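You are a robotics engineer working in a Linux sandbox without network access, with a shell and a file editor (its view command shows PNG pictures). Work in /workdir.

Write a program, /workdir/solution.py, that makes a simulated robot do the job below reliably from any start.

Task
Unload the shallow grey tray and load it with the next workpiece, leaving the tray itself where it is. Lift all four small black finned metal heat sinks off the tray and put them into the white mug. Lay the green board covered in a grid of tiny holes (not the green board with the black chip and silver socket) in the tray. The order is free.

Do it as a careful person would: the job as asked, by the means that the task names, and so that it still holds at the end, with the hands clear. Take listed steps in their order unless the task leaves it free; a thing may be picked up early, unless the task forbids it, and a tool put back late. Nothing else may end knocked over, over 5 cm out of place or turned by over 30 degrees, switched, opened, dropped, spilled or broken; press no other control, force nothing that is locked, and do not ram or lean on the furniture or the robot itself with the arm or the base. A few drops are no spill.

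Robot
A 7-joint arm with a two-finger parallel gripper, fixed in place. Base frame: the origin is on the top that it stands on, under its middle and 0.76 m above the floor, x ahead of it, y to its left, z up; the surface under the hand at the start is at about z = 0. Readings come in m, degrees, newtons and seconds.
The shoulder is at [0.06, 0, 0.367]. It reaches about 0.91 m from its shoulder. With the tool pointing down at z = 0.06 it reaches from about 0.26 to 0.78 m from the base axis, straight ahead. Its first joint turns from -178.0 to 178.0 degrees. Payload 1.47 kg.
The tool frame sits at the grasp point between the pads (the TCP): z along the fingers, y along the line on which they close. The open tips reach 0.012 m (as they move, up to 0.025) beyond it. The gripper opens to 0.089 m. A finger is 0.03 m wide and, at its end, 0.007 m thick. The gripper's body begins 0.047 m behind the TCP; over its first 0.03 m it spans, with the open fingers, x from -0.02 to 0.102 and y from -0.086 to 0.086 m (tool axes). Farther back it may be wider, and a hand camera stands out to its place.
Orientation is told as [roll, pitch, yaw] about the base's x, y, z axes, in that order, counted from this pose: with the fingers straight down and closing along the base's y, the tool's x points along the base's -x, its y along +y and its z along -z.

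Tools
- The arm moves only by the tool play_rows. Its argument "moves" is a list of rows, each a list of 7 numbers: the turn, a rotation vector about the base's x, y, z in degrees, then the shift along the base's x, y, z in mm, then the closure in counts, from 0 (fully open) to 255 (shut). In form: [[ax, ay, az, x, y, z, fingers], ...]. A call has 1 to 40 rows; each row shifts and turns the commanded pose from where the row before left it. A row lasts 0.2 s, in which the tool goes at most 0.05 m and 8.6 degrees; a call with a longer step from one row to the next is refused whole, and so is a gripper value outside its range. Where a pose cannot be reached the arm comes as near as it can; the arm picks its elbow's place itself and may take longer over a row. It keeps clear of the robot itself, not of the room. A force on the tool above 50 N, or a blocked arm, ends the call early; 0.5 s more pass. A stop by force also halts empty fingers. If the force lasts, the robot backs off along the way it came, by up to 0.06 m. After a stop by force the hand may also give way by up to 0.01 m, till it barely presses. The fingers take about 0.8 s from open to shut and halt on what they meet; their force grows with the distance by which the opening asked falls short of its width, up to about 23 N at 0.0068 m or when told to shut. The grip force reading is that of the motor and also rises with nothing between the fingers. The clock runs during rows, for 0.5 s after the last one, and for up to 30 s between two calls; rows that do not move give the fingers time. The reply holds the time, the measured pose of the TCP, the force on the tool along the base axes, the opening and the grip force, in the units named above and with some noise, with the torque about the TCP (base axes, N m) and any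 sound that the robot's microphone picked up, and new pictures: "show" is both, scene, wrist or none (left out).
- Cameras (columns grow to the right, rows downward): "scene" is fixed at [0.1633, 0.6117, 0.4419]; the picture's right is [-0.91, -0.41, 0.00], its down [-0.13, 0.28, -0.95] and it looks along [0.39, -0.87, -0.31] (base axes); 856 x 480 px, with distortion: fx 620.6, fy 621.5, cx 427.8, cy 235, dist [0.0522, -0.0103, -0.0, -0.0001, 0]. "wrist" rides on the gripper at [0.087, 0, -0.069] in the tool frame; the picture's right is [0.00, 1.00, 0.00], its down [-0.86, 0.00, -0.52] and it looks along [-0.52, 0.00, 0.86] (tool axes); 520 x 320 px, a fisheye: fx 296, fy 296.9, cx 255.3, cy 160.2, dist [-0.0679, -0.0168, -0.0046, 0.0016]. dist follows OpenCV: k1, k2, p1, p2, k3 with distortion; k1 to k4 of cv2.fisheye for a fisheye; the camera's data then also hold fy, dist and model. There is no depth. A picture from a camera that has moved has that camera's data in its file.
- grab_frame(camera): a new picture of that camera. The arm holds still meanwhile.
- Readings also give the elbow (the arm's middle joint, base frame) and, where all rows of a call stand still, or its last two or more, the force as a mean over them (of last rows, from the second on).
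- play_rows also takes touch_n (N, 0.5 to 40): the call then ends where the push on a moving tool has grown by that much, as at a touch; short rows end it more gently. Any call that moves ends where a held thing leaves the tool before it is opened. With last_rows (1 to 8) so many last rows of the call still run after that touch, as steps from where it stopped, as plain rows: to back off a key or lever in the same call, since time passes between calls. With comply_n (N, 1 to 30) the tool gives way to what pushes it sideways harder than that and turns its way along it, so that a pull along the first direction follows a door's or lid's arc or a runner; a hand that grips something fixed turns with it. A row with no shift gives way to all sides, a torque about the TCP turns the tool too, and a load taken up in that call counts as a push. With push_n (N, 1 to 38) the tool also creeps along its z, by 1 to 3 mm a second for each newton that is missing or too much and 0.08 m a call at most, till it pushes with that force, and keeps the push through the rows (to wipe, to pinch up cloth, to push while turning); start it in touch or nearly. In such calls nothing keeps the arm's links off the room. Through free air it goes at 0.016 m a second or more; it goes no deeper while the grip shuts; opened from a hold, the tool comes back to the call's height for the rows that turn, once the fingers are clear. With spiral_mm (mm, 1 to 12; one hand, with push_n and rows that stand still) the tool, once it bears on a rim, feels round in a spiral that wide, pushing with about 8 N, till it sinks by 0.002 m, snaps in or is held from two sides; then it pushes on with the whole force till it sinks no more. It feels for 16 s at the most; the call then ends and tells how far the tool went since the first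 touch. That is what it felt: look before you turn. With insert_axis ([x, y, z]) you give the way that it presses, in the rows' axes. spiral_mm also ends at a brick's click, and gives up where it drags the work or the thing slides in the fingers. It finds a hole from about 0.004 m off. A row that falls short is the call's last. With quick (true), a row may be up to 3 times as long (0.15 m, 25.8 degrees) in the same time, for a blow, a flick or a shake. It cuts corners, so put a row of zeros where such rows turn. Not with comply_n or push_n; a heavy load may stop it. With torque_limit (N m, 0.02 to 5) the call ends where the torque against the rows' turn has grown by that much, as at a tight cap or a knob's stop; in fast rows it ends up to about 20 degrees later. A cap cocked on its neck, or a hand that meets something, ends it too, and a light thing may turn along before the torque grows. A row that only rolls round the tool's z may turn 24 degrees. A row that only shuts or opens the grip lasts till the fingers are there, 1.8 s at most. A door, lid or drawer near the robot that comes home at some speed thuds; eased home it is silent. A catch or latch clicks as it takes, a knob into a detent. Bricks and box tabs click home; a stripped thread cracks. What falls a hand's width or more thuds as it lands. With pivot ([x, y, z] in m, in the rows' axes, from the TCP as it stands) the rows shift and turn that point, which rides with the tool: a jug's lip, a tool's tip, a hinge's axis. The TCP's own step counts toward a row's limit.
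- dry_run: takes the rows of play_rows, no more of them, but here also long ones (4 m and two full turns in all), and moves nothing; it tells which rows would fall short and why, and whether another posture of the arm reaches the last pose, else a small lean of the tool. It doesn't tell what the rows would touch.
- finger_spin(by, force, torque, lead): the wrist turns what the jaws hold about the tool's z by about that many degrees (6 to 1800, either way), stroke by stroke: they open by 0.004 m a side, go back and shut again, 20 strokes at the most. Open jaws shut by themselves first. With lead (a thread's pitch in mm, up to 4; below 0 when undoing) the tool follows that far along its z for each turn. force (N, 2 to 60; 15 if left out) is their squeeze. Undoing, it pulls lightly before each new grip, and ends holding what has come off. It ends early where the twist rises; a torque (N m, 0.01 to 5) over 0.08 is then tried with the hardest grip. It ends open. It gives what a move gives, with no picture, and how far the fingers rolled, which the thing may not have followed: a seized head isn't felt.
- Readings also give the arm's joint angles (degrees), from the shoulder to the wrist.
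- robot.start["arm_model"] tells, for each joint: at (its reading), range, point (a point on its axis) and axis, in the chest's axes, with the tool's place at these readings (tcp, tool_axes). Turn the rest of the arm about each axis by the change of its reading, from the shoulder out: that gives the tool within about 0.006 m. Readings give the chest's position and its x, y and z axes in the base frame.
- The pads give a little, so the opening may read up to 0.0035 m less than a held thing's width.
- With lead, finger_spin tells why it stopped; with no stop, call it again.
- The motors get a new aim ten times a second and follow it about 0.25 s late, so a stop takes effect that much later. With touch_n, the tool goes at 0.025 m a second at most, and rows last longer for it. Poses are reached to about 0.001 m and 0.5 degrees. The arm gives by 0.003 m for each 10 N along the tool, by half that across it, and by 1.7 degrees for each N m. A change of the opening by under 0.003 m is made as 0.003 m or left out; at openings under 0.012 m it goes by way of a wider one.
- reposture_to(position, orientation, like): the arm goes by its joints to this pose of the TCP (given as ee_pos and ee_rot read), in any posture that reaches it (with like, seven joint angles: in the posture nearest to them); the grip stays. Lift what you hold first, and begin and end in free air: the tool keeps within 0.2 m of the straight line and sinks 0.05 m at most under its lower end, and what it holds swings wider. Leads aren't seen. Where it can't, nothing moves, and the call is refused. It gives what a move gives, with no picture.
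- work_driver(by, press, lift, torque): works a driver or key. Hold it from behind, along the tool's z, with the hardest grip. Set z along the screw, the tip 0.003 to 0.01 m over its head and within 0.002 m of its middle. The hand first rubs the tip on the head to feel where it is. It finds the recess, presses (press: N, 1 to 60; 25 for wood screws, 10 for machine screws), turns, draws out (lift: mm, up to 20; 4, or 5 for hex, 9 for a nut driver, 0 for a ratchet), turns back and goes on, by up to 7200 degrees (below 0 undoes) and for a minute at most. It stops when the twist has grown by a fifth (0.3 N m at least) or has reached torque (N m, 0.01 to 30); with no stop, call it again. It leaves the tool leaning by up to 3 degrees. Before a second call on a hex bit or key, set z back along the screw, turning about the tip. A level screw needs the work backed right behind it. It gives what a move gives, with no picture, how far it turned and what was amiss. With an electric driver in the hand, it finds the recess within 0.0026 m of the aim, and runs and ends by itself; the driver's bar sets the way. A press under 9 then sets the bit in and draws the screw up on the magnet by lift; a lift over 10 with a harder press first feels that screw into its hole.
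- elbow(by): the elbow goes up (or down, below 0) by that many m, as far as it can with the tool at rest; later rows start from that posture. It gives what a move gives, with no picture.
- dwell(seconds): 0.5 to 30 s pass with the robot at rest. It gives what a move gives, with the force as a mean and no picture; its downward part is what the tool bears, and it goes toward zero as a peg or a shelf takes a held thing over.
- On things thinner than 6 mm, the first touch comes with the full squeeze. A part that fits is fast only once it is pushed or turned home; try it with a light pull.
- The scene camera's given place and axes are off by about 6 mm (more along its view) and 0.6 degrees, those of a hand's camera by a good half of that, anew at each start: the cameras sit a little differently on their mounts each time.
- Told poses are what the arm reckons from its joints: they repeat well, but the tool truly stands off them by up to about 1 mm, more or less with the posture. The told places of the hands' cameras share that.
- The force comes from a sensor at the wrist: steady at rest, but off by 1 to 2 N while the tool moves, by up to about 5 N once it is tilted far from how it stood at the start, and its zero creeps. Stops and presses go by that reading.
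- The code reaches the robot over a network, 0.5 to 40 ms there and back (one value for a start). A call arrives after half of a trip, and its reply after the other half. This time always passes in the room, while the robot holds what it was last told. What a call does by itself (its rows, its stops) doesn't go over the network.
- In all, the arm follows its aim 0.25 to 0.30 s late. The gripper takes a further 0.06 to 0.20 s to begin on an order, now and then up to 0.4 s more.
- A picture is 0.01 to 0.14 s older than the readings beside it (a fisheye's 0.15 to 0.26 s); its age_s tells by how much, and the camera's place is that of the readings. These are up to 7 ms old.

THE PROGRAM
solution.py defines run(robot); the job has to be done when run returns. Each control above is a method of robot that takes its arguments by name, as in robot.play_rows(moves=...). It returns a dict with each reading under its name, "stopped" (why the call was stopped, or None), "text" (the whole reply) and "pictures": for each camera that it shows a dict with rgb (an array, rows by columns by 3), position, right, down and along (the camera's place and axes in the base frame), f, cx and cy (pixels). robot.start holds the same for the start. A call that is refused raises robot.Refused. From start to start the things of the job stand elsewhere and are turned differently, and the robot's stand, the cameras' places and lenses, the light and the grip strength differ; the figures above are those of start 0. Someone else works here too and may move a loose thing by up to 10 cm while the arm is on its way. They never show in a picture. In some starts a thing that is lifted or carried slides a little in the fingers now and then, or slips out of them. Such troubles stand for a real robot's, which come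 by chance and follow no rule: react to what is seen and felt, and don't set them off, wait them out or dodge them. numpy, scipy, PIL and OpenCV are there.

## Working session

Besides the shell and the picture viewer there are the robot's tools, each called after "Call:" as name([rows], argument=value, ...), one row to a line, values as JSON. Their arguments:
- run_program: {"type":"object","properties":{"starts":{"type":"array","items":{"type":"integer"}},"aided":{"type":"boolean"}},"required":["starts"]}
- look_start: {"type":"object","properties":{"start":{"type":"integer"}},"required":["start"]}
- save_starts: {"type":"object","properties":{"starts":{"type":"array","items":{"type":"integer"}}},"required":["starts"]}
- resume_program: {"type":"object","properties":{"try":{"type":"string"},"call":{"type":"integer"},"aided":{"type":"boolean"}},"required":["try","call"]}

Start 0 reads:
clock: 0.0
ee_pos: [0.6626, -0.0581, 0.278]
ee_rot: [0.0, 0.0, 0.0]
wrist_force: [0.0, 0.0, 0.0]
torque: [0.0, 0.0, 0.0]
opening: 0.0888
grip_force: 0.0
joint angles: [-1.8, 28.6, -4.8, 86.5, 2.5, 65.0, 172.9]
elbow: [0.2459, -0.0101, 0.5992]
chest position: [-0.0001, -0.0001, 0.3672]
chest axes: [[1.0, 0.0, 0.0], [0.0, 1.0, 0.0], [0.0, 0.0, 1.0]]
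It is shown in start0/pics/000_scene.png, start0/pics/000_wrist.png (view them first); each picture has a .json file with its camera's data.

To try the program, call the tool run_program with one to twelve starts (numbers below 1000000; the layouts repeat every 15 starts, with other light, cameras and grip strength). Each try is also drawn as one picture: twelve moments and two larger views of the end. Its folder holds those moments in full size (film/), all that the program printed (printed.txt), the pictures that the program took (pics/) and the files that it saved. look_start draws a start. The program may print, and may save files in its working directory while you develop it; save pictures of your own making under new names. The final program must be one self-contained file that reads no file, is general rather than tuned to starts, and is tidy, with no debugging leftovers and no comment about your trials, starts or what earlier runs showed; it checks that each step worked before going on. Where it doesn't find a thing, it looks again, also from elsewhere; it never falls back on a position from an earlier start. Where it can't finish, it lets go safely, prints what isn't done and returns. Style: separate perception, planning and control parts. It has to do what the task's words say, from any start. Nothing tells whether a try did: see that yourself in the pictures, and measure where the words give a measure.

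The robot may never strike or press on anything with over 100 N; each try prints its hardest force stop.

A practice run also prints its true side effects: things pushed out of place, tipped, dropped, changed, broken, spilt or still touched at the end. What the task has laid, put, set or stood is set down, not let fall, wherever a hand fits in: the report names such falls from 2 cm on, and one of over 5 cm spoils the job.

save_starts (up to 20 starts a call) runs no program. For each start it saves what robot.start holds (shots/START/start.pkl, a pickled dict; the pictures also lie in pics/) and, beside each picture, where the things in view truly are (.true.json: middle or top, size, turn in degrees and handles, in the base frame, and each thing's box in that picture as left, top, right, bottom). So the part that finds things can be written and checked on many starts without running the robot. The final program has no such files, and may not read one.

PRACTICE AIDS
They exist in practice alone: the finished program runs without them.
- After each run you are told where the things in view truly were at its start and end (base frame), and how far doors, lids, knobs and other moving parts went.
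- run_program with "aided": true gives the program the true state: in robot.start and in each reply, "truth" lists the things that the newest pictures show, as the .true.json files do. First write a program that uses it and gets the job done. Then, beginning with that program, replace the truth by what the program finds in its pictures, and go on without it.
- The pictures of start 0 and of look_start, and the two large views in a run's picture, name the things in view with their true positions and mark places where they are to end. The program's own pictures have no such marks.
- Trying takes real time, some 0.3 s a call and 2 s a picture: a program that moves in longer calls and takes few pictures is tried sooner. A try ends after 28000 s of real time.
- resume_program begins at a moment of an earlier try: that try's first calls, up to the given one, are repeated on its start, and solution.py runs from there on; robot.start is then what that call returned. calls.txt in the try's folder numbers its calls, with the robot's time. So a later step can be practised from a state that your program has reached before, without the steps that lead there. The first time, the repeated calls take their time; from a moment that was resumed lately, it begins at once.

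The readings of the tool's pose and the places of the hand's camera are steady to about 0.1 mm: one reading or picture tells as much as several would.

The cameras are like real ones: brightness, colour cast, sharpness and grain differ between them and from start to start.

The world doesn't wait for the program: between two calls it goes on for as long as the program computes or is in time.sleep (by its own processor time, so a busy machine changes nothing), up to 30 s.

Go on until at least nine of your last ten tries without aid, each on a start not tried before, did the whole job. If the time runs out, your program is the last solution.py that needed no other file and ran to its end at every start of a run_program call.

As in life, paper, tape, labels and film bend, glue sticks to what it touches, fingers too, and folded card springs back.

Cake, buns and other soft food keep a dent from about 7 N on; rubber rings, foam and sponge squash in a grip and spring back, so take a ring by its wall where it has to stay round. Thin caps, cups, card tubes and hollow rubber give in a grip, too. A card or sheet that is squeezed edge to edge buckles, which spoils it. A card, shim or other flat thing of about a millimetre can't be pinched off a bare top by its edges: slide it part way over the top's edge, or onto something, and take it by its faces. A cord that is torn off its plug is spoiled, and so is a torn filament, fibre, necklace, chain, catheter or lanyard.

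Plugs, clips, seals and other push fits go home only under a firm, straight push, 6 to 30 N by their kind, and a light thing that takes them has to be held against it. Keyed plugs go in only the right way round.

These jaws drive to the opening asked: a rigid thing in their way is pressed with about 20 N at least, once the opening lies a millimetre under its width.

```bash
cd /workdir; ls -laR . | head -50; cat start0/pics/*.json; nproc; free -g; python3 -c "import cv2, numpy, scipy; print(cv2.__version__, numpy.__version__, scipy.__version__)"; pip list 2>/dev/null
```

```text
.:
total 16
drwxr-xr-x  4 agent agent 4096 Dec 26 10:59 .
drwxr-xr-x 22 root  root  4096 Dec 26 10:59 ..
drwxr-xr-x  2 agent agent 4096 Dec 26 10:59 pics
drwxr-xr-x  3 agent agent 4096 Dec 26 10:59 start0

./pics:
total 8
drwxr-xr-x 2 agent agent 4096 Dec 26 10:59 .
drwxr-xr-x 4 agent agent 4096 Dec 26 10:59 ..

./start0:
total 12
drwxr-xr-x 3 agent agent 4096 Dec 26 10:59 .
drwxr-xr-x 4 agent agent 4096 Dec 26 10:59 ..
drwxr-xr-x 2 agent agent 4096 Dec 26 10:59 pics

./start0/pics:
total 796
drwxr-xr-x 2 agent agent   4096 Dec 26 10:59 .
drwxr-xr-x 3 agent agent   4096 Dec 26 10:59 ..
-rw-r--r-- 1 agent agent    273 Jan  1  1970 000_scene.json
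-rw-r--r-- 1 agent agent 539578 Jan  1  1970 000_scene.png
-rw-r--r-- 1 agent agent    272 Jan  1  1970 000_wrist.json
-rw-r--r-- 1 agent agent 256754 Jan  1  1970 000_wrist.png
{"position": [0.1633, 0.6117, 0.4419], "right": [-0.9113, -0.4117, 0.0], "down": [-0.1268, 0.2807, -0.9514], "along": [0.3917, -0.867, -0.308], "f": 620.6, "cx": 427.8, "cy": 235.0, "fy": 621.5, "dist": [0.0522, -0.0103, -0.0, -0.0001, 0], "model": "radial", "age_s": 0.11}{"position": [0.5755, -0.0575, 0.348], "right": [0.0007, 1.0, -0.0009], "down": [0.8555, -0.0, 0.5178], "along": [0.5178, -0.0012, -0.8555], "f": 296.0, "cx": 255.3, "cy": 160.2, "fy": 296.9, "dist": [-0.0679, -0.0168, -0.0046, 0.0016], "model": "fisheye", "age_s": 0.194}2
               total        used        free      shared  buff/cache   available
Mem:               3           0           3           0           0           3
Swap:              0           0           0
4.12.0 2.3.5 1.16.1
```

View /workdir/start0/pics/000_scene.png

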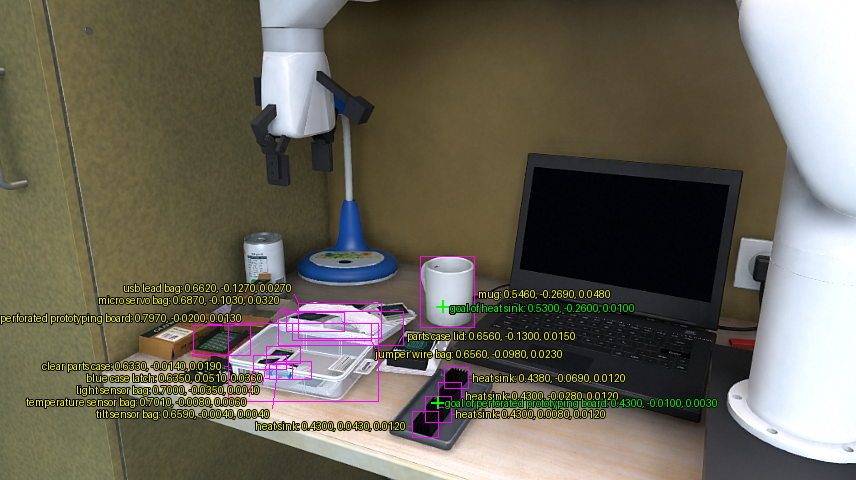

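View /workdir/start0/pics/000_wrist.png

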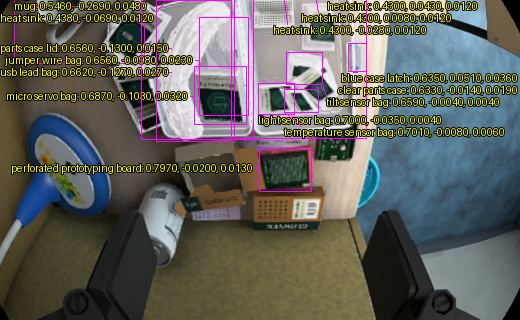

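Call:
save_starts(starts=[0,1,2,3,4,5,6,7,8,9,10,11,12,13,14])

```text
shots/0: start.pkl, pics/000_scene.true.json, pics/000_wrist.true.json
shots/1: start.pkl, pics/000_scene.true.json, pics/000_wrist.true.json
shots/2: start.pkl, pics/000_scene.true.json, pics/000_wrist.true.json
shots/3: start.pkl, pics/000_scene.true.json, pics/000_wrist.true.json
shots/4: start.pkl, pics/000_scene.true.json, pics/000_wrist.true.json
shots/5: start.pkl, pics/000_scene.true.json, pics/000_wrist.true.json
shots/6: start.pkl, pics/000_scene.true.json, pics/000_wrist.true.json
shots/7: start.pkl, pics/000_scene.true.json, pics/000_wrist.true.json
shots/8: start.pkl, pics/000_scene.true.json, pics/000_wrist.true.json
shots/9: start.pkl, pics/000_scene.true.json, pics/000_wrist.true.json
shots/10: start.pkl, pics/000_scene.true.json, pics/000_wrist.true.json
shots/11: start.pkl, pics/000_scene.true.json, pics/000_wrist.true.json
shots/12: start.pkl, pics/000_scene.true.json, pics/000_wrist.true.json
shots/13: start.pkl, pics/000_scene.true.json, pics/000_wrist.true.json
shots/14: start.pkl, pics/000_scene.true.json, pics/000_wrist.true.json
```

```bash
cd /workdir; ls -R shots/0; cat shots/0/pics/000_scene.true.json; echo; cat shots/0/pics/000_wrist.true.json; python3 -c "
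import pickle
d=pickle.load(open('shots/0/start.pkl','rb'))
for k,v in d.items():
    if k=='pictures':
        for c,p in v.items(): print(c,{a:(b.shape if a=='rgb' else b) for a,b in p.items()})
    else: print(k,v)
"
```

```text
shots/0:
pics
start.pkl

shots/0/pics:
000_scene.json
000_scene.png
000_scene.true.json
000_wrist.json
000_wrist.png
000_wrist.true.json
{"time_s": 0.0, "things": [{"name": "heat sink", "centre": [0.43, 0.043, 0.012], "size": [0.023, 0.025, 0.016], "yaw": 180.0, "tilt": 0, "foot_top_z": [0.004, 0.02], "box": [412, 411, 438, 437]}, {"name": "mug", "centre": [0.546, -0.269, 0.048], "size": [0.116, 0.078, 0.095], "yaw": -30.0, "tilt": 0, "foot_top_z": [0.0, 0.095], "handles": [[0.592, -0.296, 0.056]], "box": [420, 256, 474, 327]}, {"name": "heat sink", "centre": [0.43, 0.008, 0.012], "size": [0.023, 0.025, 0.016], "yaw": 180.0, "tilt": 0, "foot_top_z": [0.004, 0.02], "box": [425, 396, 451, 422]}, {"name": "heat sink", "centre": [0.43, -0.028, 0.012], "size": [0.023, 0.025, 0.016], "yaw": 180.0, "tilt": 0, "foot_top_z": [0.004, 0.02], "box": [438, 382, 461, 407]}, {"name": "heat sink", "centre": [0.438, -0.069, 0.012], "size": [0.023, 0.025, 0.016], "yaw": 176.0, "tilt": 0, "foot_top_z": [0.004, 0.02], "box": [444, 367, 468, 388]}, {"name": "perforated prototyping board", "centre": [0.797, -0.02, 0.013], "size": [0.054, 0.064, 0.013], "yaw": -171.0, "tilt": 0, "foot_top_z": [0.007, 0.02], "box": [193, 325, 250, 355]}, {"name": "grey battery tray", "top": [0.43, -0.01, 0.003], "size": [0.136, 0.068], "yaw": -90.0}, {"name": "micro servo bag", "centre": [0.687, -0.103, 0.032], "size": [0.063, 0.067, 0.013], "yaw": -91.0, "tilt": 11, "foot_top_z": [0.018, 0.045], "box": [286, 312, 344, 331]}, {"name": "jumper wire bag", "centre": [0.656, -0.098, 0.023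], "size": [0.117, 0.04, 0.007], "yaw": -173.0, "tilt": 11, "foot_top_z": [0.016, 0.031], "box": [292, 323, 371, 340]}, {"name": "usb lead bag", "centre": [0.662, -0.127, 0.027], "size": [0.159, 0.097, 0.033], "yaw": -173.0, "tilt": 7, "foot_top_z": [-0.001, 0.054], "box": [298, 303, 381, 338]}, {"name": "blue case latch", "centre": [0.635, 0.051, 0.036], "handles": [[0.634, 0.055, 0.039]], "moves": "turns", "axis": [-0.99, -0.12, 0.0], "pivot": [0.635, 0.048, 0.031], "now": 24.0, "shut_open": [0.0, 168.0], "box": [269, 364, 292, 379]}, {"name": "clear parts case", "centre": [0.633, -0.014, 0.019], "size": [0.187, 0.117, 0.038], "yaw": -173.0, "tilt": 0, "foot_top_z": [0.0, 0.038], "box": [228, 323, 378, 401]}, {"name": "parts case lid", "centre": [0.656, -0.13, 0.015], "handles": [[0.619, -0.194, 0.006]], "moves": "turns", "axis": [0.99, 0.12, 0.0], "pivot": [0.65, -0.073, 0.038], "now": 191.4, "shut_open": [0.0, 194.0], "box": [278, 311, 403, 345]}, {"name": "light sensor bag", "centre": [0.7, -0.035, 0.004], "size": [0.04, 0.043, 0.003], "yaw": 6.0, "tilt": 0, "foot_top_z": [0.002, 0.005], "box": [266, 346, 300, 363]}, {"name": "temperature sensor bag", "centre": [0.701, -0.008, 0.006], "size": [0.053, 0.032, 0.003], "yaw": 32.0, "tilt": 5, "foot_top_z": [0.002, 0.009], "box": [253, 355, 286, 369]}, {"name": "tilt sensor bag", "centre": [0.659, -0.004, 0.004], "size": [0.041, 0.038, 0.003], "yaw": 86.0, "tilt": 0, "foot_top_z": [0.002, 0.005], "box": [276, 361, 311, 379]}]}
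{"time_s": 0.0, "things": [{"name": "heat sink", "centre": [0.43, 0.043, 0.012], "size": [0.023, 0.025, 0.016], "yaw": 180.0, "tilt": 0, "foot_top_z": [0.004, 0.02], "box": [327, -106, 365, -82]}, {"name": "mug", "centre": [0.546, -0.269, 0.048], "size": [0.116, 0.078, 0.095], "yaw": -30.0, "tilt": 0, "foot_top_z": [0.0, 0.095], "handles": [[0.592, -0.296, 0.056]], "box": [14, -72, 144, 63]}, {"name": "heat sink", "centre": [0.43, 0.008, 0.012], "size": [0.023, 0.025, 0.016], "yaw": 180.0, "tilt": 0, "foot_top_z": [0.004, 0.02], "box": [301, -109, 335, -88]}, {"name": "heat sink", "centre": [0.43, -0.028, 0.012], "size": [0.023, 0.025, 0.016], "yaw": 180.0, "tilt": 0, "foot_top_z": [0.004, 0.02], "box": [273, -112, 302, -93]}, {"name": "heat sink", "centre": [0.438, -0.069, 0.012], "size": [0.023, 0.025, 0.016], "yaw": 176.0, "tilt": 0, "foot_top_z": [0.004, 0.02], "box": [238, -108, 263, -91]}, {"name": "perforated prototyping board", "centre": [0.797, -0.02, 0.013], "size": [0.054, 0.064, 0.013], "yaw": -171.0, "tilt": 0, "foot_top_z": [0.007, 0.02], "box": [259, 149, 311, 191]}, {"name": "grey battery tray", "top": [0.43, -0.01, 0.003], "size": [0.136, 0.068], "yaw": -90.0}, {"name": "micro servo bag", "centre": [0.687, -0.103, 0.032], "size": [0.063, 0.067, 0.013], "yaw": -91.0, "tilt": 11, "foot_top_z": [0.018, 0.045], "box": [194, 66, 246, 124]}, {"name": "jumper wire bag", "centre": [0.656, -0.098, 0.023], "size": [0.117, 0.04, 0.007], "yaw": -173.0, "tilt": 11, "foot_top_z": [0.016, 0.031], "box": [199, 17, 248, 115]}, {"name": "usb lead bag", "centre": [0.662, -0.127, 0.027], "size": [0.159, 0.097, 0.033], "yaw": -173.0, "tilt": 7, "foot_top_z": [-0.001, 0.054], "box": [156, 0, 231, 141]}, {"name": "blue case latch", "centre": [0.635, 0.051, 0.036], "handles": [[0.634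, 0.055, 0.039]], "moves": "turns", "axis": [-0.99, -0.12, 0.0], "pivot": [0.635, 0.048, 0.031], "now": 24.0, "shut_open": [0.0, 168.0], "box": [348, 43, 366, 71]}, {"name": "clear parts case", "centre": [0.633, -0.014, 0.019], "size": [0.187, 0.117, 0.038], "yaw": -173.0, "tilt": 0, "foot_top_z": [0.0, 0.038], "box": [234, -33, 366, 138]}, {"name": "parts case lid", "centre": [0.656, -0.13, 0.015], "handles": [[0.619, -0.194, 0.006]], "moves": "turns", "axis": [0.99, 0.12, 0.0], "pivot": [0.65, -0.073, 0.038], "now": 191.4, "shut_open": [0.0, 194.0], "box": [141, -9, 253, 139]}, {"name": "light sensor bag", "centre": [0.7, -0.035, 0.004], "size": [0.04, 0.043, 0.003], "yaw": 6.0, "tilt": 0, "foot_top_z": [0.002, 0.005], "box": [258, 83, 294, 114]}, {"name": "temperature sensor bag", "centre": [0.701, -0.008, 0.006], "size": [0.053, 0.032, 0.003], "yaw": 32.0, "tilt": 5, "foot_top_z": [0.002, 0.009], "box": [284, 89, 318, 112]}, {"name": "tilt sensor bag", "centre": [0.659, -0.004, 0.004], "size": [0.041, 0.038, 0.003], "yaw": 86.0, "tilt": 0, "foot_top_z": [0.002, 0.005], "box": [286, 52, 322, 84]}]}stopped None
text clock: 0.0
ee_pos: [0.6626, -0.0581, 0.278]
ee_rot: [0.0, 0.0, 0.0]
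wrist_force: [0.0, 0.0, 0.0]
torque: [0.0, 0.0, 0.0]
opening: 0.0888
grip_force: 0.0
joint angles: [-1.8, 28.6, -4.8, 86.5, 2.5, 65.0, 172.9]
elbow: [0.2459, -0.0101, 0.5992]
chest position: [-0.0001, -0.0001, 0.3672]
chest axes: [[1.0, 0.0, 0.0], [0.0, 1.0, 0.0], [0.0, 0.0, 1.0]]
clock 0.0
ee_pos [0.6626, -0.0581, 0.278]
ee_rot [0.0, 0.0, 0.0]
wrist_force [0.0, 0.0, 0.0]
torque [0.0, 0.0, 0.0]
opening 0.0888
grip_force 0.0
joint angles [-1.8, 28.6, -4.8, 86.5, 2.5, 65.0, 172.9]
elbow [0.2459, -0.0101, 0.5992]
chest position [-0.0001, -0.0001, 0.3672]
chest axes [[1.0, 0.0, 0.0], [0.0, 1.0, 0.0], [0.0, 0.0, 1.0]]
scene {'position': array([0.1633, 0.6117, 0.4419]), 'right': array([-0.9113, -0.4117,  0.    ]), 'down': array([-0.1268,  0.2807, -0.9514]), 'along': array([ 0.3917, -0.867 , -0.308 ]), 'f': 620.6, 'cx': 427.8, 'cy': 235.0, 'fy': 621.5, 'dist': array([ 0.0522, -0.0103, -0.    , -0.0001,  0.    ]), 'model': 'radial', 'age_s': 0.11, 'rgb': (480, 856, 3)}
wrist {'position': array([ 0.5755, -0.0575,  0.348 ]), 'right': array([ 7.e-04,  1.e+00, -9.e-04]), 'down': array([ 0.8555, -0.    ,  0.5178]), 'along': array([ 0.5178, -0.0012, -0.8555]), 'f': 296.0, 'cx': 255.3, 'cy': 160.2, 'fy': 296.9, 'dist': array([-0.0679, -0.0168, -0.0046,  0.0016]), 'model': 'fisheye', 'age_s': 0.194, 'rgb': (320, 520, 3)}
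arm_model {'at': [-1.77, 28.6, -4.82, 86.46, 2.54, 65.02, 172.95], 'range': [[-175.0, 175.0], [-116.0, 118.0], [-175.0, 175.0], [-3.0, 181.0], [-175.0, 175.0], [-95.0, 178.0], [-175.0, 175.0]], 'point': [[0.06, 0.0, 0.0], [0.06, 0.0, 0.0], [0.2002, -0.0043, 0.2573], [0.246, -0.0102, 0.2322], [0.587, -0.049, 0.1579], [0.587, -0.049, 0.1579], [0.6624, -0.0584, 0.061]], 'axis': [[0.0, 0.0, 1.0], [0.0308, 0.9995, 0.0], [0.4785, -0.0148, 0.878], [0.1044, 0.9937, -0.0402], [0.8997, -0.1116, -0.4219], [0.1231, 0.9924, 0.0], [0.0005, 0.0, -1.0]], 'slides': [False, False, False, False, False, False, False], 'tcp': [0.6625, -0.0584, -0.0888], 'tool_axes': [[-1.0, 0.0004, -0.0005], [0.0004, 1.0, 0.0], [0.0005, 0.0, -1.0]]}
```

```bash
cd /workdir; cat > /tmp/summ.py <<'E'
import pickle, json, numpy as np, cv2
sc=[];wr=[]
for s in range(15):
    d=pickle.load(open(f'shots/{s}/start.pkl','rb'))
    print('==',s,d['ee_pos'],d['ee_rot'],d['joint angles'], 'scene',d['pictures']['scene']['position'],d['pictures']['scene']['along'], 'wf',d['pictures']['wrist']['f'])
    seen=set()
    for c in ('scene','wrist'):
        for t in json.load(open(f'shots/{s}/pics/000_{c}.true.json'))['things']:
            key=(t['name'],tuple(t.get('centre',t.get('top'))))
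            if key in seen: continue
            seen.add(key)
            if 'bag' in t['name'] or 'latch' in t['name'] or 'lid' in t['name']: continue
            print('   ',t['name'],t.get('centre',t.get('top')),t.get('size'),t.get('yaw'),t.get('tilt'),t.get('foot_top_z'),t.get('handles',''))
    sc.append(d['pictures']['scene']['rgb']);wr.append(d['pictures']['wrist']['rgb'])
for k in range(0,15,4):
    ims=sc[k:k+4]
    while len(ims)<4: ims.append(np.zeros_like(sc[0]))
    cv2.imwrite(f'/tmp/sc{k}.png',np.vstack([np.hstack(ims[:2]),np.hstack(ims[2:])])[...,::-1])
wr.append(np.zeros_like(wr[0]))
cv2.imwrite('/tmp/wr.png',np.vstack([np.hstack(wr[i:i+4]) for i in range(0,16,4)])[...,::-1])
E
python3 /tmp/summ.py
```

```text
== 0 [0.6626, -0.0581, 0.278] [0.0, 0.0, 0.0] [-1.8, 28.6, -4.8, 86.5, 2.5, 65.0, 172.9] scene [0.1633 0.6117 0.4419] [ 0.3917 -0.867  -0.308 ] wf 296.0
    heat sink [0.43, 0.043, 0.012] [0.023, 0.025, 0.016] 180.0 0 [0.004, 0.02] 
    mug [0.546, -0.269, 0.048] [0.116, 0.078, 0.095] -30.0 0 [0.0, 0.095] [[0.592, -0.296, 0.056]]
    heat sink [0.43, 0.008, 0.012] [0.023, 0.025, 0.016] 180.0 0 [0.004, 0.02] 
    heat sink [0.43, -0.028, 0.012] [0.023, 0.025, 0.016] 180.0 0 [0.004, 0.02] 
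    heat sink [0.438, -0.069, 0.012] [0.023, 0.025, 0.016] 176.0 0 [0.004, 0.02] 
    perforated prototyping board [0.797, -0.02, 0.013] [0.054, 0.064, 0.013] -171.0 0 [0.007, 0.02] 
    grey battery tray [0.43, -0.01, 0.003] [0.136, 0.068] -90.0 None None 
    clear parts case [0.633, -0.014, 0.019] [0.187, 0.117, 0.038] -173.0 0 [0.0, 0.038] 
== 1 [0.2313, 0.4737, 0.3911] [0.0, 0.0, 0.0] [63.4, 4.9, 7.1, 100.5, -0.6, 74.6, -109.4] scene [-0.3158  0.571   0.4488] [ 0.9005 -0.3105 -0.3046] wf 296.0
    heat sink [0.309, 0.37, 0.012] [0.023, 0.025, 0.016] -135.0 0 [0.004, 0.02] 
    mug [0.611, 0.231, 0.048] [0.116, 0.078, 0.095] 15.0 0 [0.0, 0.095] [[0.663, 0.245, 0.056]]
    heat sink [0.334, 0.345, 0.012] [0.023, 0.025, 0.016] -135.0 0 [0.004, 0.02] 
    heat sink [0.359, 0.32, 0.012] [0.023, 0.025, 0.016] -135.0 0 [0.004, 0.02] 
    heat sink [0.384, 0.295, 0.012] [0.023, 0.025, 0.016] -135.0 0 [0.004, 0.02] 
    perforated prototyping board [0.613, 0.585, 0.013] [0.054, 0.064, 0.013] -126.0 0 [0.007, 0.02] 
    grey battery tray [0.346, 0.332, 0.003] [0.136, 0.068] -45.0 None None 
    grey battery tray [0.346, 0.332, 0.006] [0.15, 0.08, 0.012] -45.0 0 [0.0, 0.012] 
== 2 [0.6633, -0.0482, 0.2783] [0.0, 0.0, 0.0] [3.3, 28.8, -10.0, 86.4, 5.3, 65.2, 172.3] scene [0.2929 0.6318 0.4122] [ 0.3565 -0.8927 -0.2758] wf 296.0
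    heat sink [0.53, 0.043, 0.012] [0.023, 0.025, 0.016] -180.0 0 [0.004, 0.02] 
    mug [0.646, -0.269, 0.048] [0.116, 0.078, 0.095] -30.0 0 [0.0, 0.095] [[0.692, -0.296, 0.056]]
    heat sink [0.53, 0.008, 0.012] [0.023, 0.025, 0.016] -180.0 0 [0.004, 0.02] 
    heat sink [0.53, -0.028, 0.012] [0.023, 0.025, 0.016] -180.0 0 [0.004, 0.02] 
    heat sink [0.53, -0.063, 0.012] [0.023, 0.025, 0.016] -180.0 0 [0.004, 0.02] 
    perforated prototyping board [0.897, -0.02, 0.013] [0.054, 0.064, 0.013] -171.0 0 [0.007, 0.02] 
    grey battery tray [0.53, -0.01, 0.003] [0.136, 0.068] -90.0 None None 
    white mini breadboard [0.693, -0.042, 0.006] [0.035, 0.046, 0.008] -177.0 0 [0.002, 0.011] 
    clear parts case [0.733, -0.014, 0.019] [0.187, 0.117, 0.038] -173.0 0 [0.0, 0.038] 
== 3 [0.1914, 0.3094, 0.371] [0.0, 0.1, -0.1] [59.8, -27.8, 6.0, 135.7, 3.0, 72.0, -115.8] scene [0.0543 1.0142 0.3948] [ 0.465  -0.8467 -0.2585] wf 296.0
    heat sink [0.309, 0.37, 0.012] [0.023, 0.025, 0.016] -135.0 0 [0.004, 0.02] 
    mug [0.611, 0.231, 0.048] [0.116, 0.078, 0.095] 15.0 0 [0.0, 0.095] [[0.663, 0.245, 0.056]]
    heat sink [0.334, 0.345, 0.012] [0.023, 0.025, 0.016] -135.0 0 [0.004, 0.02] 
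    heat sink [0.359, 0.32, 0.012] [0.023, 0.025, 0.016] -135.0 0 [0.004, 0.02] 
    heat sink [0.384, 0.295, 0.012] [0.023, 0.025, 0.016] -135.0 0 [0.004, 0.02] 
    perforated prototyping board [0.613, 0.585, 0.013] [0.054, 0.064, 0.013] -126.0 0 [0.007, 0.02] 
    grey battery tray [0.346, 0.332, 0.003] [0.136, 0.068] -45.0 None None 
    grey battery tray [0.346, 0.332, 0.006] [0.15, 0.08, 0.012] -45.0 0 [0.0, 0.012] 
== 4 [0.2604, -0.1861, 0.286] [-0.1, 0.2, 0.3] [-49.3, -38.4, 6.1, 156.9, 4.1, 61.4, 133.3] scene [0.6019 1.0334 0.5248] [-0.0129 -0.96   -0.2798] wf 296.0
    heat sink [0.53, 0.043, 0.012] [0.023, 0.025, 0.016] 180.0 0 [0.004, 0.02] 
    mug [0.645, -0.269, 0.048] [0.116, 0.078, 0.095] -30.0 0 [0.0, 0.095] [[0.692, -0.296, 0.056]]
    heat sink [0.53, 0.008, 0.012] [0.023, 0.025, 0.016] 180.0 0 [0.004, 0.02] 
    heat sink [0.53, -0.028, 0.012] [0.023, 0.025, 0.016] 180.0 0 [0.004, 0.02] 
    heat sink [0.53, -0.063, 0.012] [0.023, 0.025, 0.016] 180.0 0 [0.004, 0.02] 
    perforated prototyping board [0.897, -0.021, 0.013] [0.054, 0.064, 0.013] -172.0 0 [0.007, 0.02] 
    grey battery tray [0.53, -0.01, 0.003] [0.136, 0.068] -90.0 None None 
    enter key [0.279, -0.247, 0.022] None None None None [[0.279, -0.247, 0.023]]
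    laptop power button [0.264, -0.33, 0.022] None None None None [[0.264, -0.33, 0.023]]
    black laptop [0.401, -0.242, 0.011] [0.021, 0.243, 0.335] -134.0 90 [0.0, 0.021] 
    torch [0.3, -0.32, 0.58] [0.167, 0.044, 0.044] -170.0 0 [0.558, 0.602] [[0.323, -0.315, 0.576]]
    laptop charger mains plug [0.17, -0.453, 0.1] [0.036, 0.04, 0.043] 180.0 90 [0.08, 0.12] 
    board power switch [0.057, -0.241, 0.022] None None None None [[0.057, -0.241, 0.024]]
    red usb stick [0.184, -0.366, 0.004] [0.008, 0.018, 0.051] -165.0 90 [0.0, 0.008] 
== 5 [0.04, 0.4556, 0.3067] [0.0, 0.0, 0.0] [86.6, -1.3, 5.9, 121.9, 0.1, 59.4, -87.6] scene [-0.2514  0.8686  0.3434] [ 0.7699 -0.6134 -0.1762] wf 296.0
    heat sink [0.309, 0.37, 0.012] [0.023, 0.025, 0.016] -135.0 0 [0.004, 0.02] 
    mug [0.611, 0.231, 0.048] [0.116, 0.078, 0.095] 15.0 0 [0.0, 0.095] [[0.663, 0.245, 0.056]]
    heat sink [0.334, 0.345, 0.012] [0.023, 0.025, 0.016] -135.0 0 [0.004, 0.02] 
    heat sink [0.359, 0.32, 0.012] [0.023, 0.025, 0.016] -135.0 0 [0.004, 0.02] 
    heat sink [0.384, 0.295, 0.012] [0.023, 0.025, 0.016] -135.0 0 [0.004, 0.02] 
    perforated prototyping board [0.613, 0.585, 0.013] [0.054, 0.064, 0.013] -126.0 0 [0.007, 0.02] 
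    grey battery tray [0.346, 0.332, 0.003] [0.136, 0.068] -45.0 None None 
    grey battery tray [0.346, 0.332, 0.006] [0.15, 0.08, 0.012] -45.0 0 [0.0, 0.012] 
== 6 [0.3847, 0.0742, 0.4145] [0.0, 0.0, 0.0] [51.0, -33.6, -28.7, 128.8, -15.6, 81.9, -151.3] scene [0.3429 0.6076 0.5449] [ 0.2885 -0.8595 -0.4219] wf 296.0
    heat sink [0.53, 0.043, 0.012] [0.023, 0.025, 0.016] -180.0 0 [0.004, 0.02] 
    mug [0.646, -0.269, 0.048] [0.116, 0.078, 0.095] -30.0 0 [0.0, 0.095] [[0.692, -0.296, 0.056]]
    heat sink [0.53, 0.008, 0.012] [0.023, 0.025, 0.016] -180.0 0 [0.004, 0.02] 
    heat sink [0.53, -0.028, 0.012] [0.023, 0.025, 0.016] -180.0 0 [0.004, 0.02] 
    heat sink [0.53, -0.063, 0.012] [0.023, 0.025, 0.016] -180.0 0 [0.004, 0.02] 
    perforated prototyping board [0.897, -0.02, 0.013] [0.054, 0.064, 0.013] -171.0 0 [0.007, 0.02] 
    grey battery tray [0.53, -0.01, 0.003] [0.136, 0.068] -90.0 None None 
    grey battery tray [0.53, -0.01, 0.006] [0.15, 0.08, 0.012] -90.0 0 [0.0, 0.012] 
== 7 [0.3143, 0.2791, 0.3137] [-0.1, 0.0, 0.2] [40.3, -16.8, 6.9, 136.3, 2.2, 60.5, -134.3] scene [0.1689 1.066  0.3932] [ 0.3227 -0.9061 -0.2737] wf 296.0
    heat sink [0.309, 0.37, 0.012] [0.023, 0.025, 0.016] -135.0 0 [0.004, 0.02] 
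    mug [0.611, 0.231, 0.048] [0.116, 0.078, 0.095] 15.0 0 [0.0, 0.095] [[0.663, 0.245, 0.056]]
    heat sink [0.334, 0.345, 0.012] [0.023, 0.025, 0.016] -135.0 0 [0.004, 0.02] 
    heat sink [0.359, 0.32, 0.012] [0.023, 0.025, 0.016] -135.0 0 [0.004, 0.02] 
    heat sink [0.384, 0.295, 0.012] [0.023, 0.025, 0.016] -135.0 0 [0.004, 0.02] 
    perforated prototyping board [0.613, 0.585, 0.013] [0.054, 0.064, 0.013] -126.0 0 [0.007, 0.02] 
    grey battery tray [0.346, 0.332, 0.003] [0.136, 0.068] -45.0 None None 
    grey battery tray [0.346, 0.332, 0.006] [0.15, 0.08, 0.012] -45.0 0 [0.0, 0.012] 
    black laptop [0.419, 0.077, 0.011] [0.021, 0.243, 0.335] -89.0 90 [0.0, 0.021] 
    white mini breadboard [0.484, 0.425, 0.006] [0.035, 0.046, 0.008] -131.0 0 [0.002, 0.011] 
    clear parts case [0.493, 0.473, 0.019] [0.187, 0.117, 0.038] -128.0 0 [0.0, 0.038] 
    enter key [0.337, -0.012, 0.022] None None None None [[0.337, -0.012, 0.023]]
== 8 [0.6636, -0.048, 0.2784] [0.0, -0.1, 0.0] [3.3, 28.9, -10.0, 86.4, 5.3, 65.1, 172.3] scene [0.259  0.603  0.4596] [ 0.3944 -0.8584 -0.328 ] wf 296.0
    heat sink [0.53, 0.043, 0.012] [0.023, 0.025, 0.016] -180.0 0 [0.004, 0.02] 
    mug [0.646, -0.269, 0.048] [0.116, 0.078, 0.095] -30.0 0 [0.0, 0.095] [[0.692, -0.296, 0.056]]
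    heat sink [0.53, 0.008, 0.012] [0.023, 0.025, 0.016] -180.0 0 [0.004, 0.02] 
    heat sink [0.53, -0.028, 0.012] [0.023, 0.025, 0.016] -180.0 0 [0.004, 0.02] 
    heat sink [0.53, -0.063, 0.012] [0.023, 0.025, 0.016] -180.0 0 [0.004, 0.02] 
    perforated prototyping board [0.897, -0.02, 0.013] [0.054, 0.064, 0.013] -171.0 0 [0.007, 0.02] 
    grey battery tray [0.53, -0.01, 0.003] [0.136, 0.068] -90.0 None None 
    white mini breadboard [0.693, -0.042, 0.006] [0.035, 0.046, 0.008] -177.0 0 [0.002, 0.011] 
    clear parts case [0.733, -0.014, 0.019] [0.187, 0.117, 0.038] -173.0 0 [0.0, 0.038] 
== 9 [0.2514, 0.335, 0.3448] [-0.1, 0.0, 0.0] [51.7, -16.8, 7.7, 131.1, 2.4, 65.7, -121.9] scene [-0.0697  0.8719  0.5027] [ 0.6168 -0.692  -0.3753] wf 296.0
    heat sink [0.309, 0.37, 0.012] [0.023, 0.025, 0.016] -135.0 0 [0.004, 0.02] 
    mug [0.611, 0.231, 0.048] [0.116, 0.078, 0.095] 15.0 0 [0.0, 0.095] [[0.663, 0.245, 0.056]]
    heat sink [0.334, 0.345, 0.012] [0.023, 0.025, 0.016] -135.0 0 [0.004, 0.02] 
    heat sink [0.359, 0.32, 0.012] [0.023, 0.025, 0.016] -135.0 0 [0.004, 0.02] 
    heat sink [0.384, 0.295, 0.012] [0.023, 0.025, 0.016] -135.0 0 [0.004, 0.02] 
    perforated prototyping board [0.613, 0.585, 0.013] [0.054, 0.064, 0.013] -126.0 0 [0.007, 0.02] 
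    grey battery tray [0.346, 0.332, 0.003] [0.136, 0.068] -45.0 None None 
    grey battery tray [0.346, 0.332, 0.006] [0.15, 0.08, 0.012] -45.0 0 [0.0, 0.012] 
    white mini breadboard [0.484, 0.425, 0.006] [0.035, 0.046, 0.008] -131.0 0 [0.002, 0.011] 
    clear parts case [0.493, 0.473, 0.019] [0.187, 0.117, 0.038] -128.0 0 [0.0, 0.038] 
== 10 [0.3442, -0.1216, 0.4107] [0.1, 0.0, -0.1] [-32.8, -33.7, 7.2, 133.3, 4.1, 80.3, 152.6] scene [0.6952 0.7014 0.3419] [-0.1351 -0.9717 -0.1936] wf 296.0
    heat sink [0.53, 0.043, 0.012] [0.023, 0.025, 0.016] 180.0 0 [0.004, 0.02] 
    mug [0.645, -0.269, 0.048] [0.116, 0.078, 0.095] -30.0 0 [0.0, 0.095] [[0.692, -0.296, 0.056]]
    heat sink [0.53, 0.008, 0.012] [0.023, 0.025, 0.016] 180.0 0 [0.004, 0.02] 
    heat sink [0.53, -0.028, 0.012] [0.023, 0.025, 0.016] 180.0 0 [0.004, 0.02] 
    heat sink [0.53, -0.063, 0.012] [0.023, 0.025, 0.016] 180.0 0 [0.004, 0.02] 
    perforated prototyping board [0.897, -0.021, 0.013] [0.054, 0.064, 0.013] -172.0 0 [0.007, 0.02] 
    grey battery tray [0.53, -0.01, 0.003] [0.136, 0.068] -90.0 None None 
    enter key [0.279, -0.247, 0.022] None None None None [[0.279, -0.247, 0.023]]
    black laptop [0.401, -0.242, 0.011] [0.021, 0.243, 0.335] -134.0 90 [0.0, 0.021] 
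    laptop power button [0.264, -0.33, 0.022] None None None None [[0.264, -0.33, 0.023]]
== 11 [0.5233, 0.3895, 0.278] [0.0, 0.0, 0.0] [31.8, 28.9, 10.6, 86.4, -5.6, 65.2, -136.5] scene [-0.4998  0.9136  0.5112] [ 0.8175 -0.508  -0.2714] wf 296.0
    heat sink [0.309, 0.37, 0.012] [0.023, 0.025, 0.016] -135.0 0 [0.004, 0.02] 
    mug [0.611, 0.231, 0.048] [0.116, 0.078, 0.095] 15.0 0 [0.0, 0.095] [[0.663, 0.245, 0.056]]
    heat sink [0.334, 0.345, 0.012] [0.023, 0.025, 0.016] -135.0 0 [0.004, 0.02] 
    heat sink [0.359, 0.32, 0.012] [0.023, 0.025, 0.016] -135.0 0 [0.004, 0.02] 
    heat sink [0.384, 0.295, 0.012] [0.023, 0.025, 0.016] -135.0 0 [0.004, 0.02] 
    perforated prototyping board [0.614, 0.585, 0.013] [0.054, 0.064, 0.013] -126.0 0 [0.007, 0.02] 
    grey battery tray [0.346, 0.332, 0.003] [0.136, 0.068] -45.0 None None 
    white mini breadboard [0.485, 0.424, 0.006] [0.035, 0.046, 0.008] -132.0 0 [0.002, 0.011] 
    clear parts case [0.493, 0.473, 0.019] [0.187, 0.117, 0.038] -128.0 0 [0.0, 0.038] 
== 12 [0.359, 0.1159, 0.3479] [0.0, 0.0, 0.0] [54.7, -34.8, -27.8, 141.0, -16.4, 71.3, -143.3] scene [0.7514 0.6476 0.5544] [-0.2146 -0.8767 -0.4305] wf 296.0
    heat sink [0.53, 0.043, 0.012] [0.023, 0.025, 0.016] 180.0 0 [0.004, 0.02] 
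    mug [0.645, -0.269, 0.048] [0.116, 0.078, 0.095] -30.0 0 [0.0, 0.095] [[0.692, -0.296, 0.056]]
    heat sink [0.53, 0.008, 0.012] [0.023, 0.025, 0.016] 180.0 0 [0.004, 0.02] 
    heat sink [0.53, -0.028, 0.012] [0.023, 0.025, 0.016] 180.0 0 [0.004, 0.02] 
    heat sink [0.53, -0.063, 0.012] [0.023, 0.025, 0.016] 180.0 0 [0.004, 0.02] 
    perforated prototyping board [0.897, -0.021, 0.013] [0.054, 0.064, 0.013] -172.0 0 [0.007, 0.02] 
    grey battery tray [0.53, -0.01, 0.003] [0.136, 0.068] -90.0 None None 
    grey battery tray [0.53, -0.01, 0.006] [0.15, 0.08, 0.012] -90.0 0 [0.0, 0.012] 
== 13 [0.4102, 0.2136, 0.3812] [0.0, 0.0, -0.1] [104.3, -31.0, -59.6, 120.3, -27.0, 78.0, -125.2] scene [0.4227 0.7277 0.4024] [ 0.1851 -0.9505 -0.2496] wf 296.0
    heat sink [0.53, 0.043, 0.012] [0.023, 0.025, 0.016] 180.0 0 [0.004, 0.02] 
    mug [0.645, -0.269, 0.048] [0.116, 0.078, 0.095] -30.0 0 [0.0, 0.095] [[0.692, -0.296, 0.056]]
    heat sink [0.53, 0.008, 0.012] [0.023, 0.025, 0.016] 180.0 0 [0.004, 0.02] 
    heat sink [0.53, -0.028, 0.012] [0.023, 0.025, 0.016] 180.0 0 [0.004, 0.02] 
    heat sink [0.53, -0.063, 0.012] [0.023, 0.025, 0.016] 180.0 0 [0.004, 0.02] 
    perforated prototyping board [0.897, -0.021, 0.013] [0.054, 0.064, 0.013] -172.0 0 [0.007, 0.02] 
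    grey battery tray [0.53, -0.01, 0.003] [0.136, 0.068] -90.0 None None 
== 14 [0.4423, 0.0501, 0.3399] [-0.1, 0.1, 0.0] [47.4, -20.7, -35.8, 131.4, -13.1, 66.3, -161.2] scene [0.4776 0.6758 0.4389] [ 0.1217 -0.944  -0.3066] wf 296.0
    heat sink [0.53, 0.043, 0.012] [0.023, 0.025, 0.016] 180.0 0 [0.004, 0.02] 
    mug [0.645, -0.269, 0.048] [0.116, 0.078, 0.095] -30.0 0 [0.0, 0.095] [[0.692, -0.296, 0.056]]
    heat sink [0.53, 0.008, 0.012] [0.023, 0.025, 0.016] 180.0 0 [0.004, 0.02] 
    heat sink [0.53, -0.028, 0.012] [0.023, 0.025, 0.016] 180.0 0 [0.004, 0.02] 
    heat sink [0.53, -0.063, 0.012] [0.023, 0.025, 0.016] 180.0 0 [0.004, 0.02] 
    perforated prototyping board [0.897, -0.021, 0.013] [0.054, 0.064, 0.013] -172.0 0 [0.007, 0.02] 
    grey battery tray [0.53, -0.01, 0.003] [0.136, 0.068] -90.0 None None 
    grey battery tray [0.53, -0.01, 0.006] [0.15, 0.08, 0.012] -90.0 0 [0.0, 0.012] 
    white mini breadboard [0.693, -0.043, 0.006] [0.035, 0.046, 0.008] -177.0 0 [0.002, 0.011] 
    black laptop [0.401, -0.242, 0.011] [0.021, 0.243, 0.335] -134.0 90 [0.0, 0.021] 
    clear parts case [0.733, -0.014, 0.019] [0.187, 0.117, 0.038] -173.0 0 [0.0, 0.038] 
```

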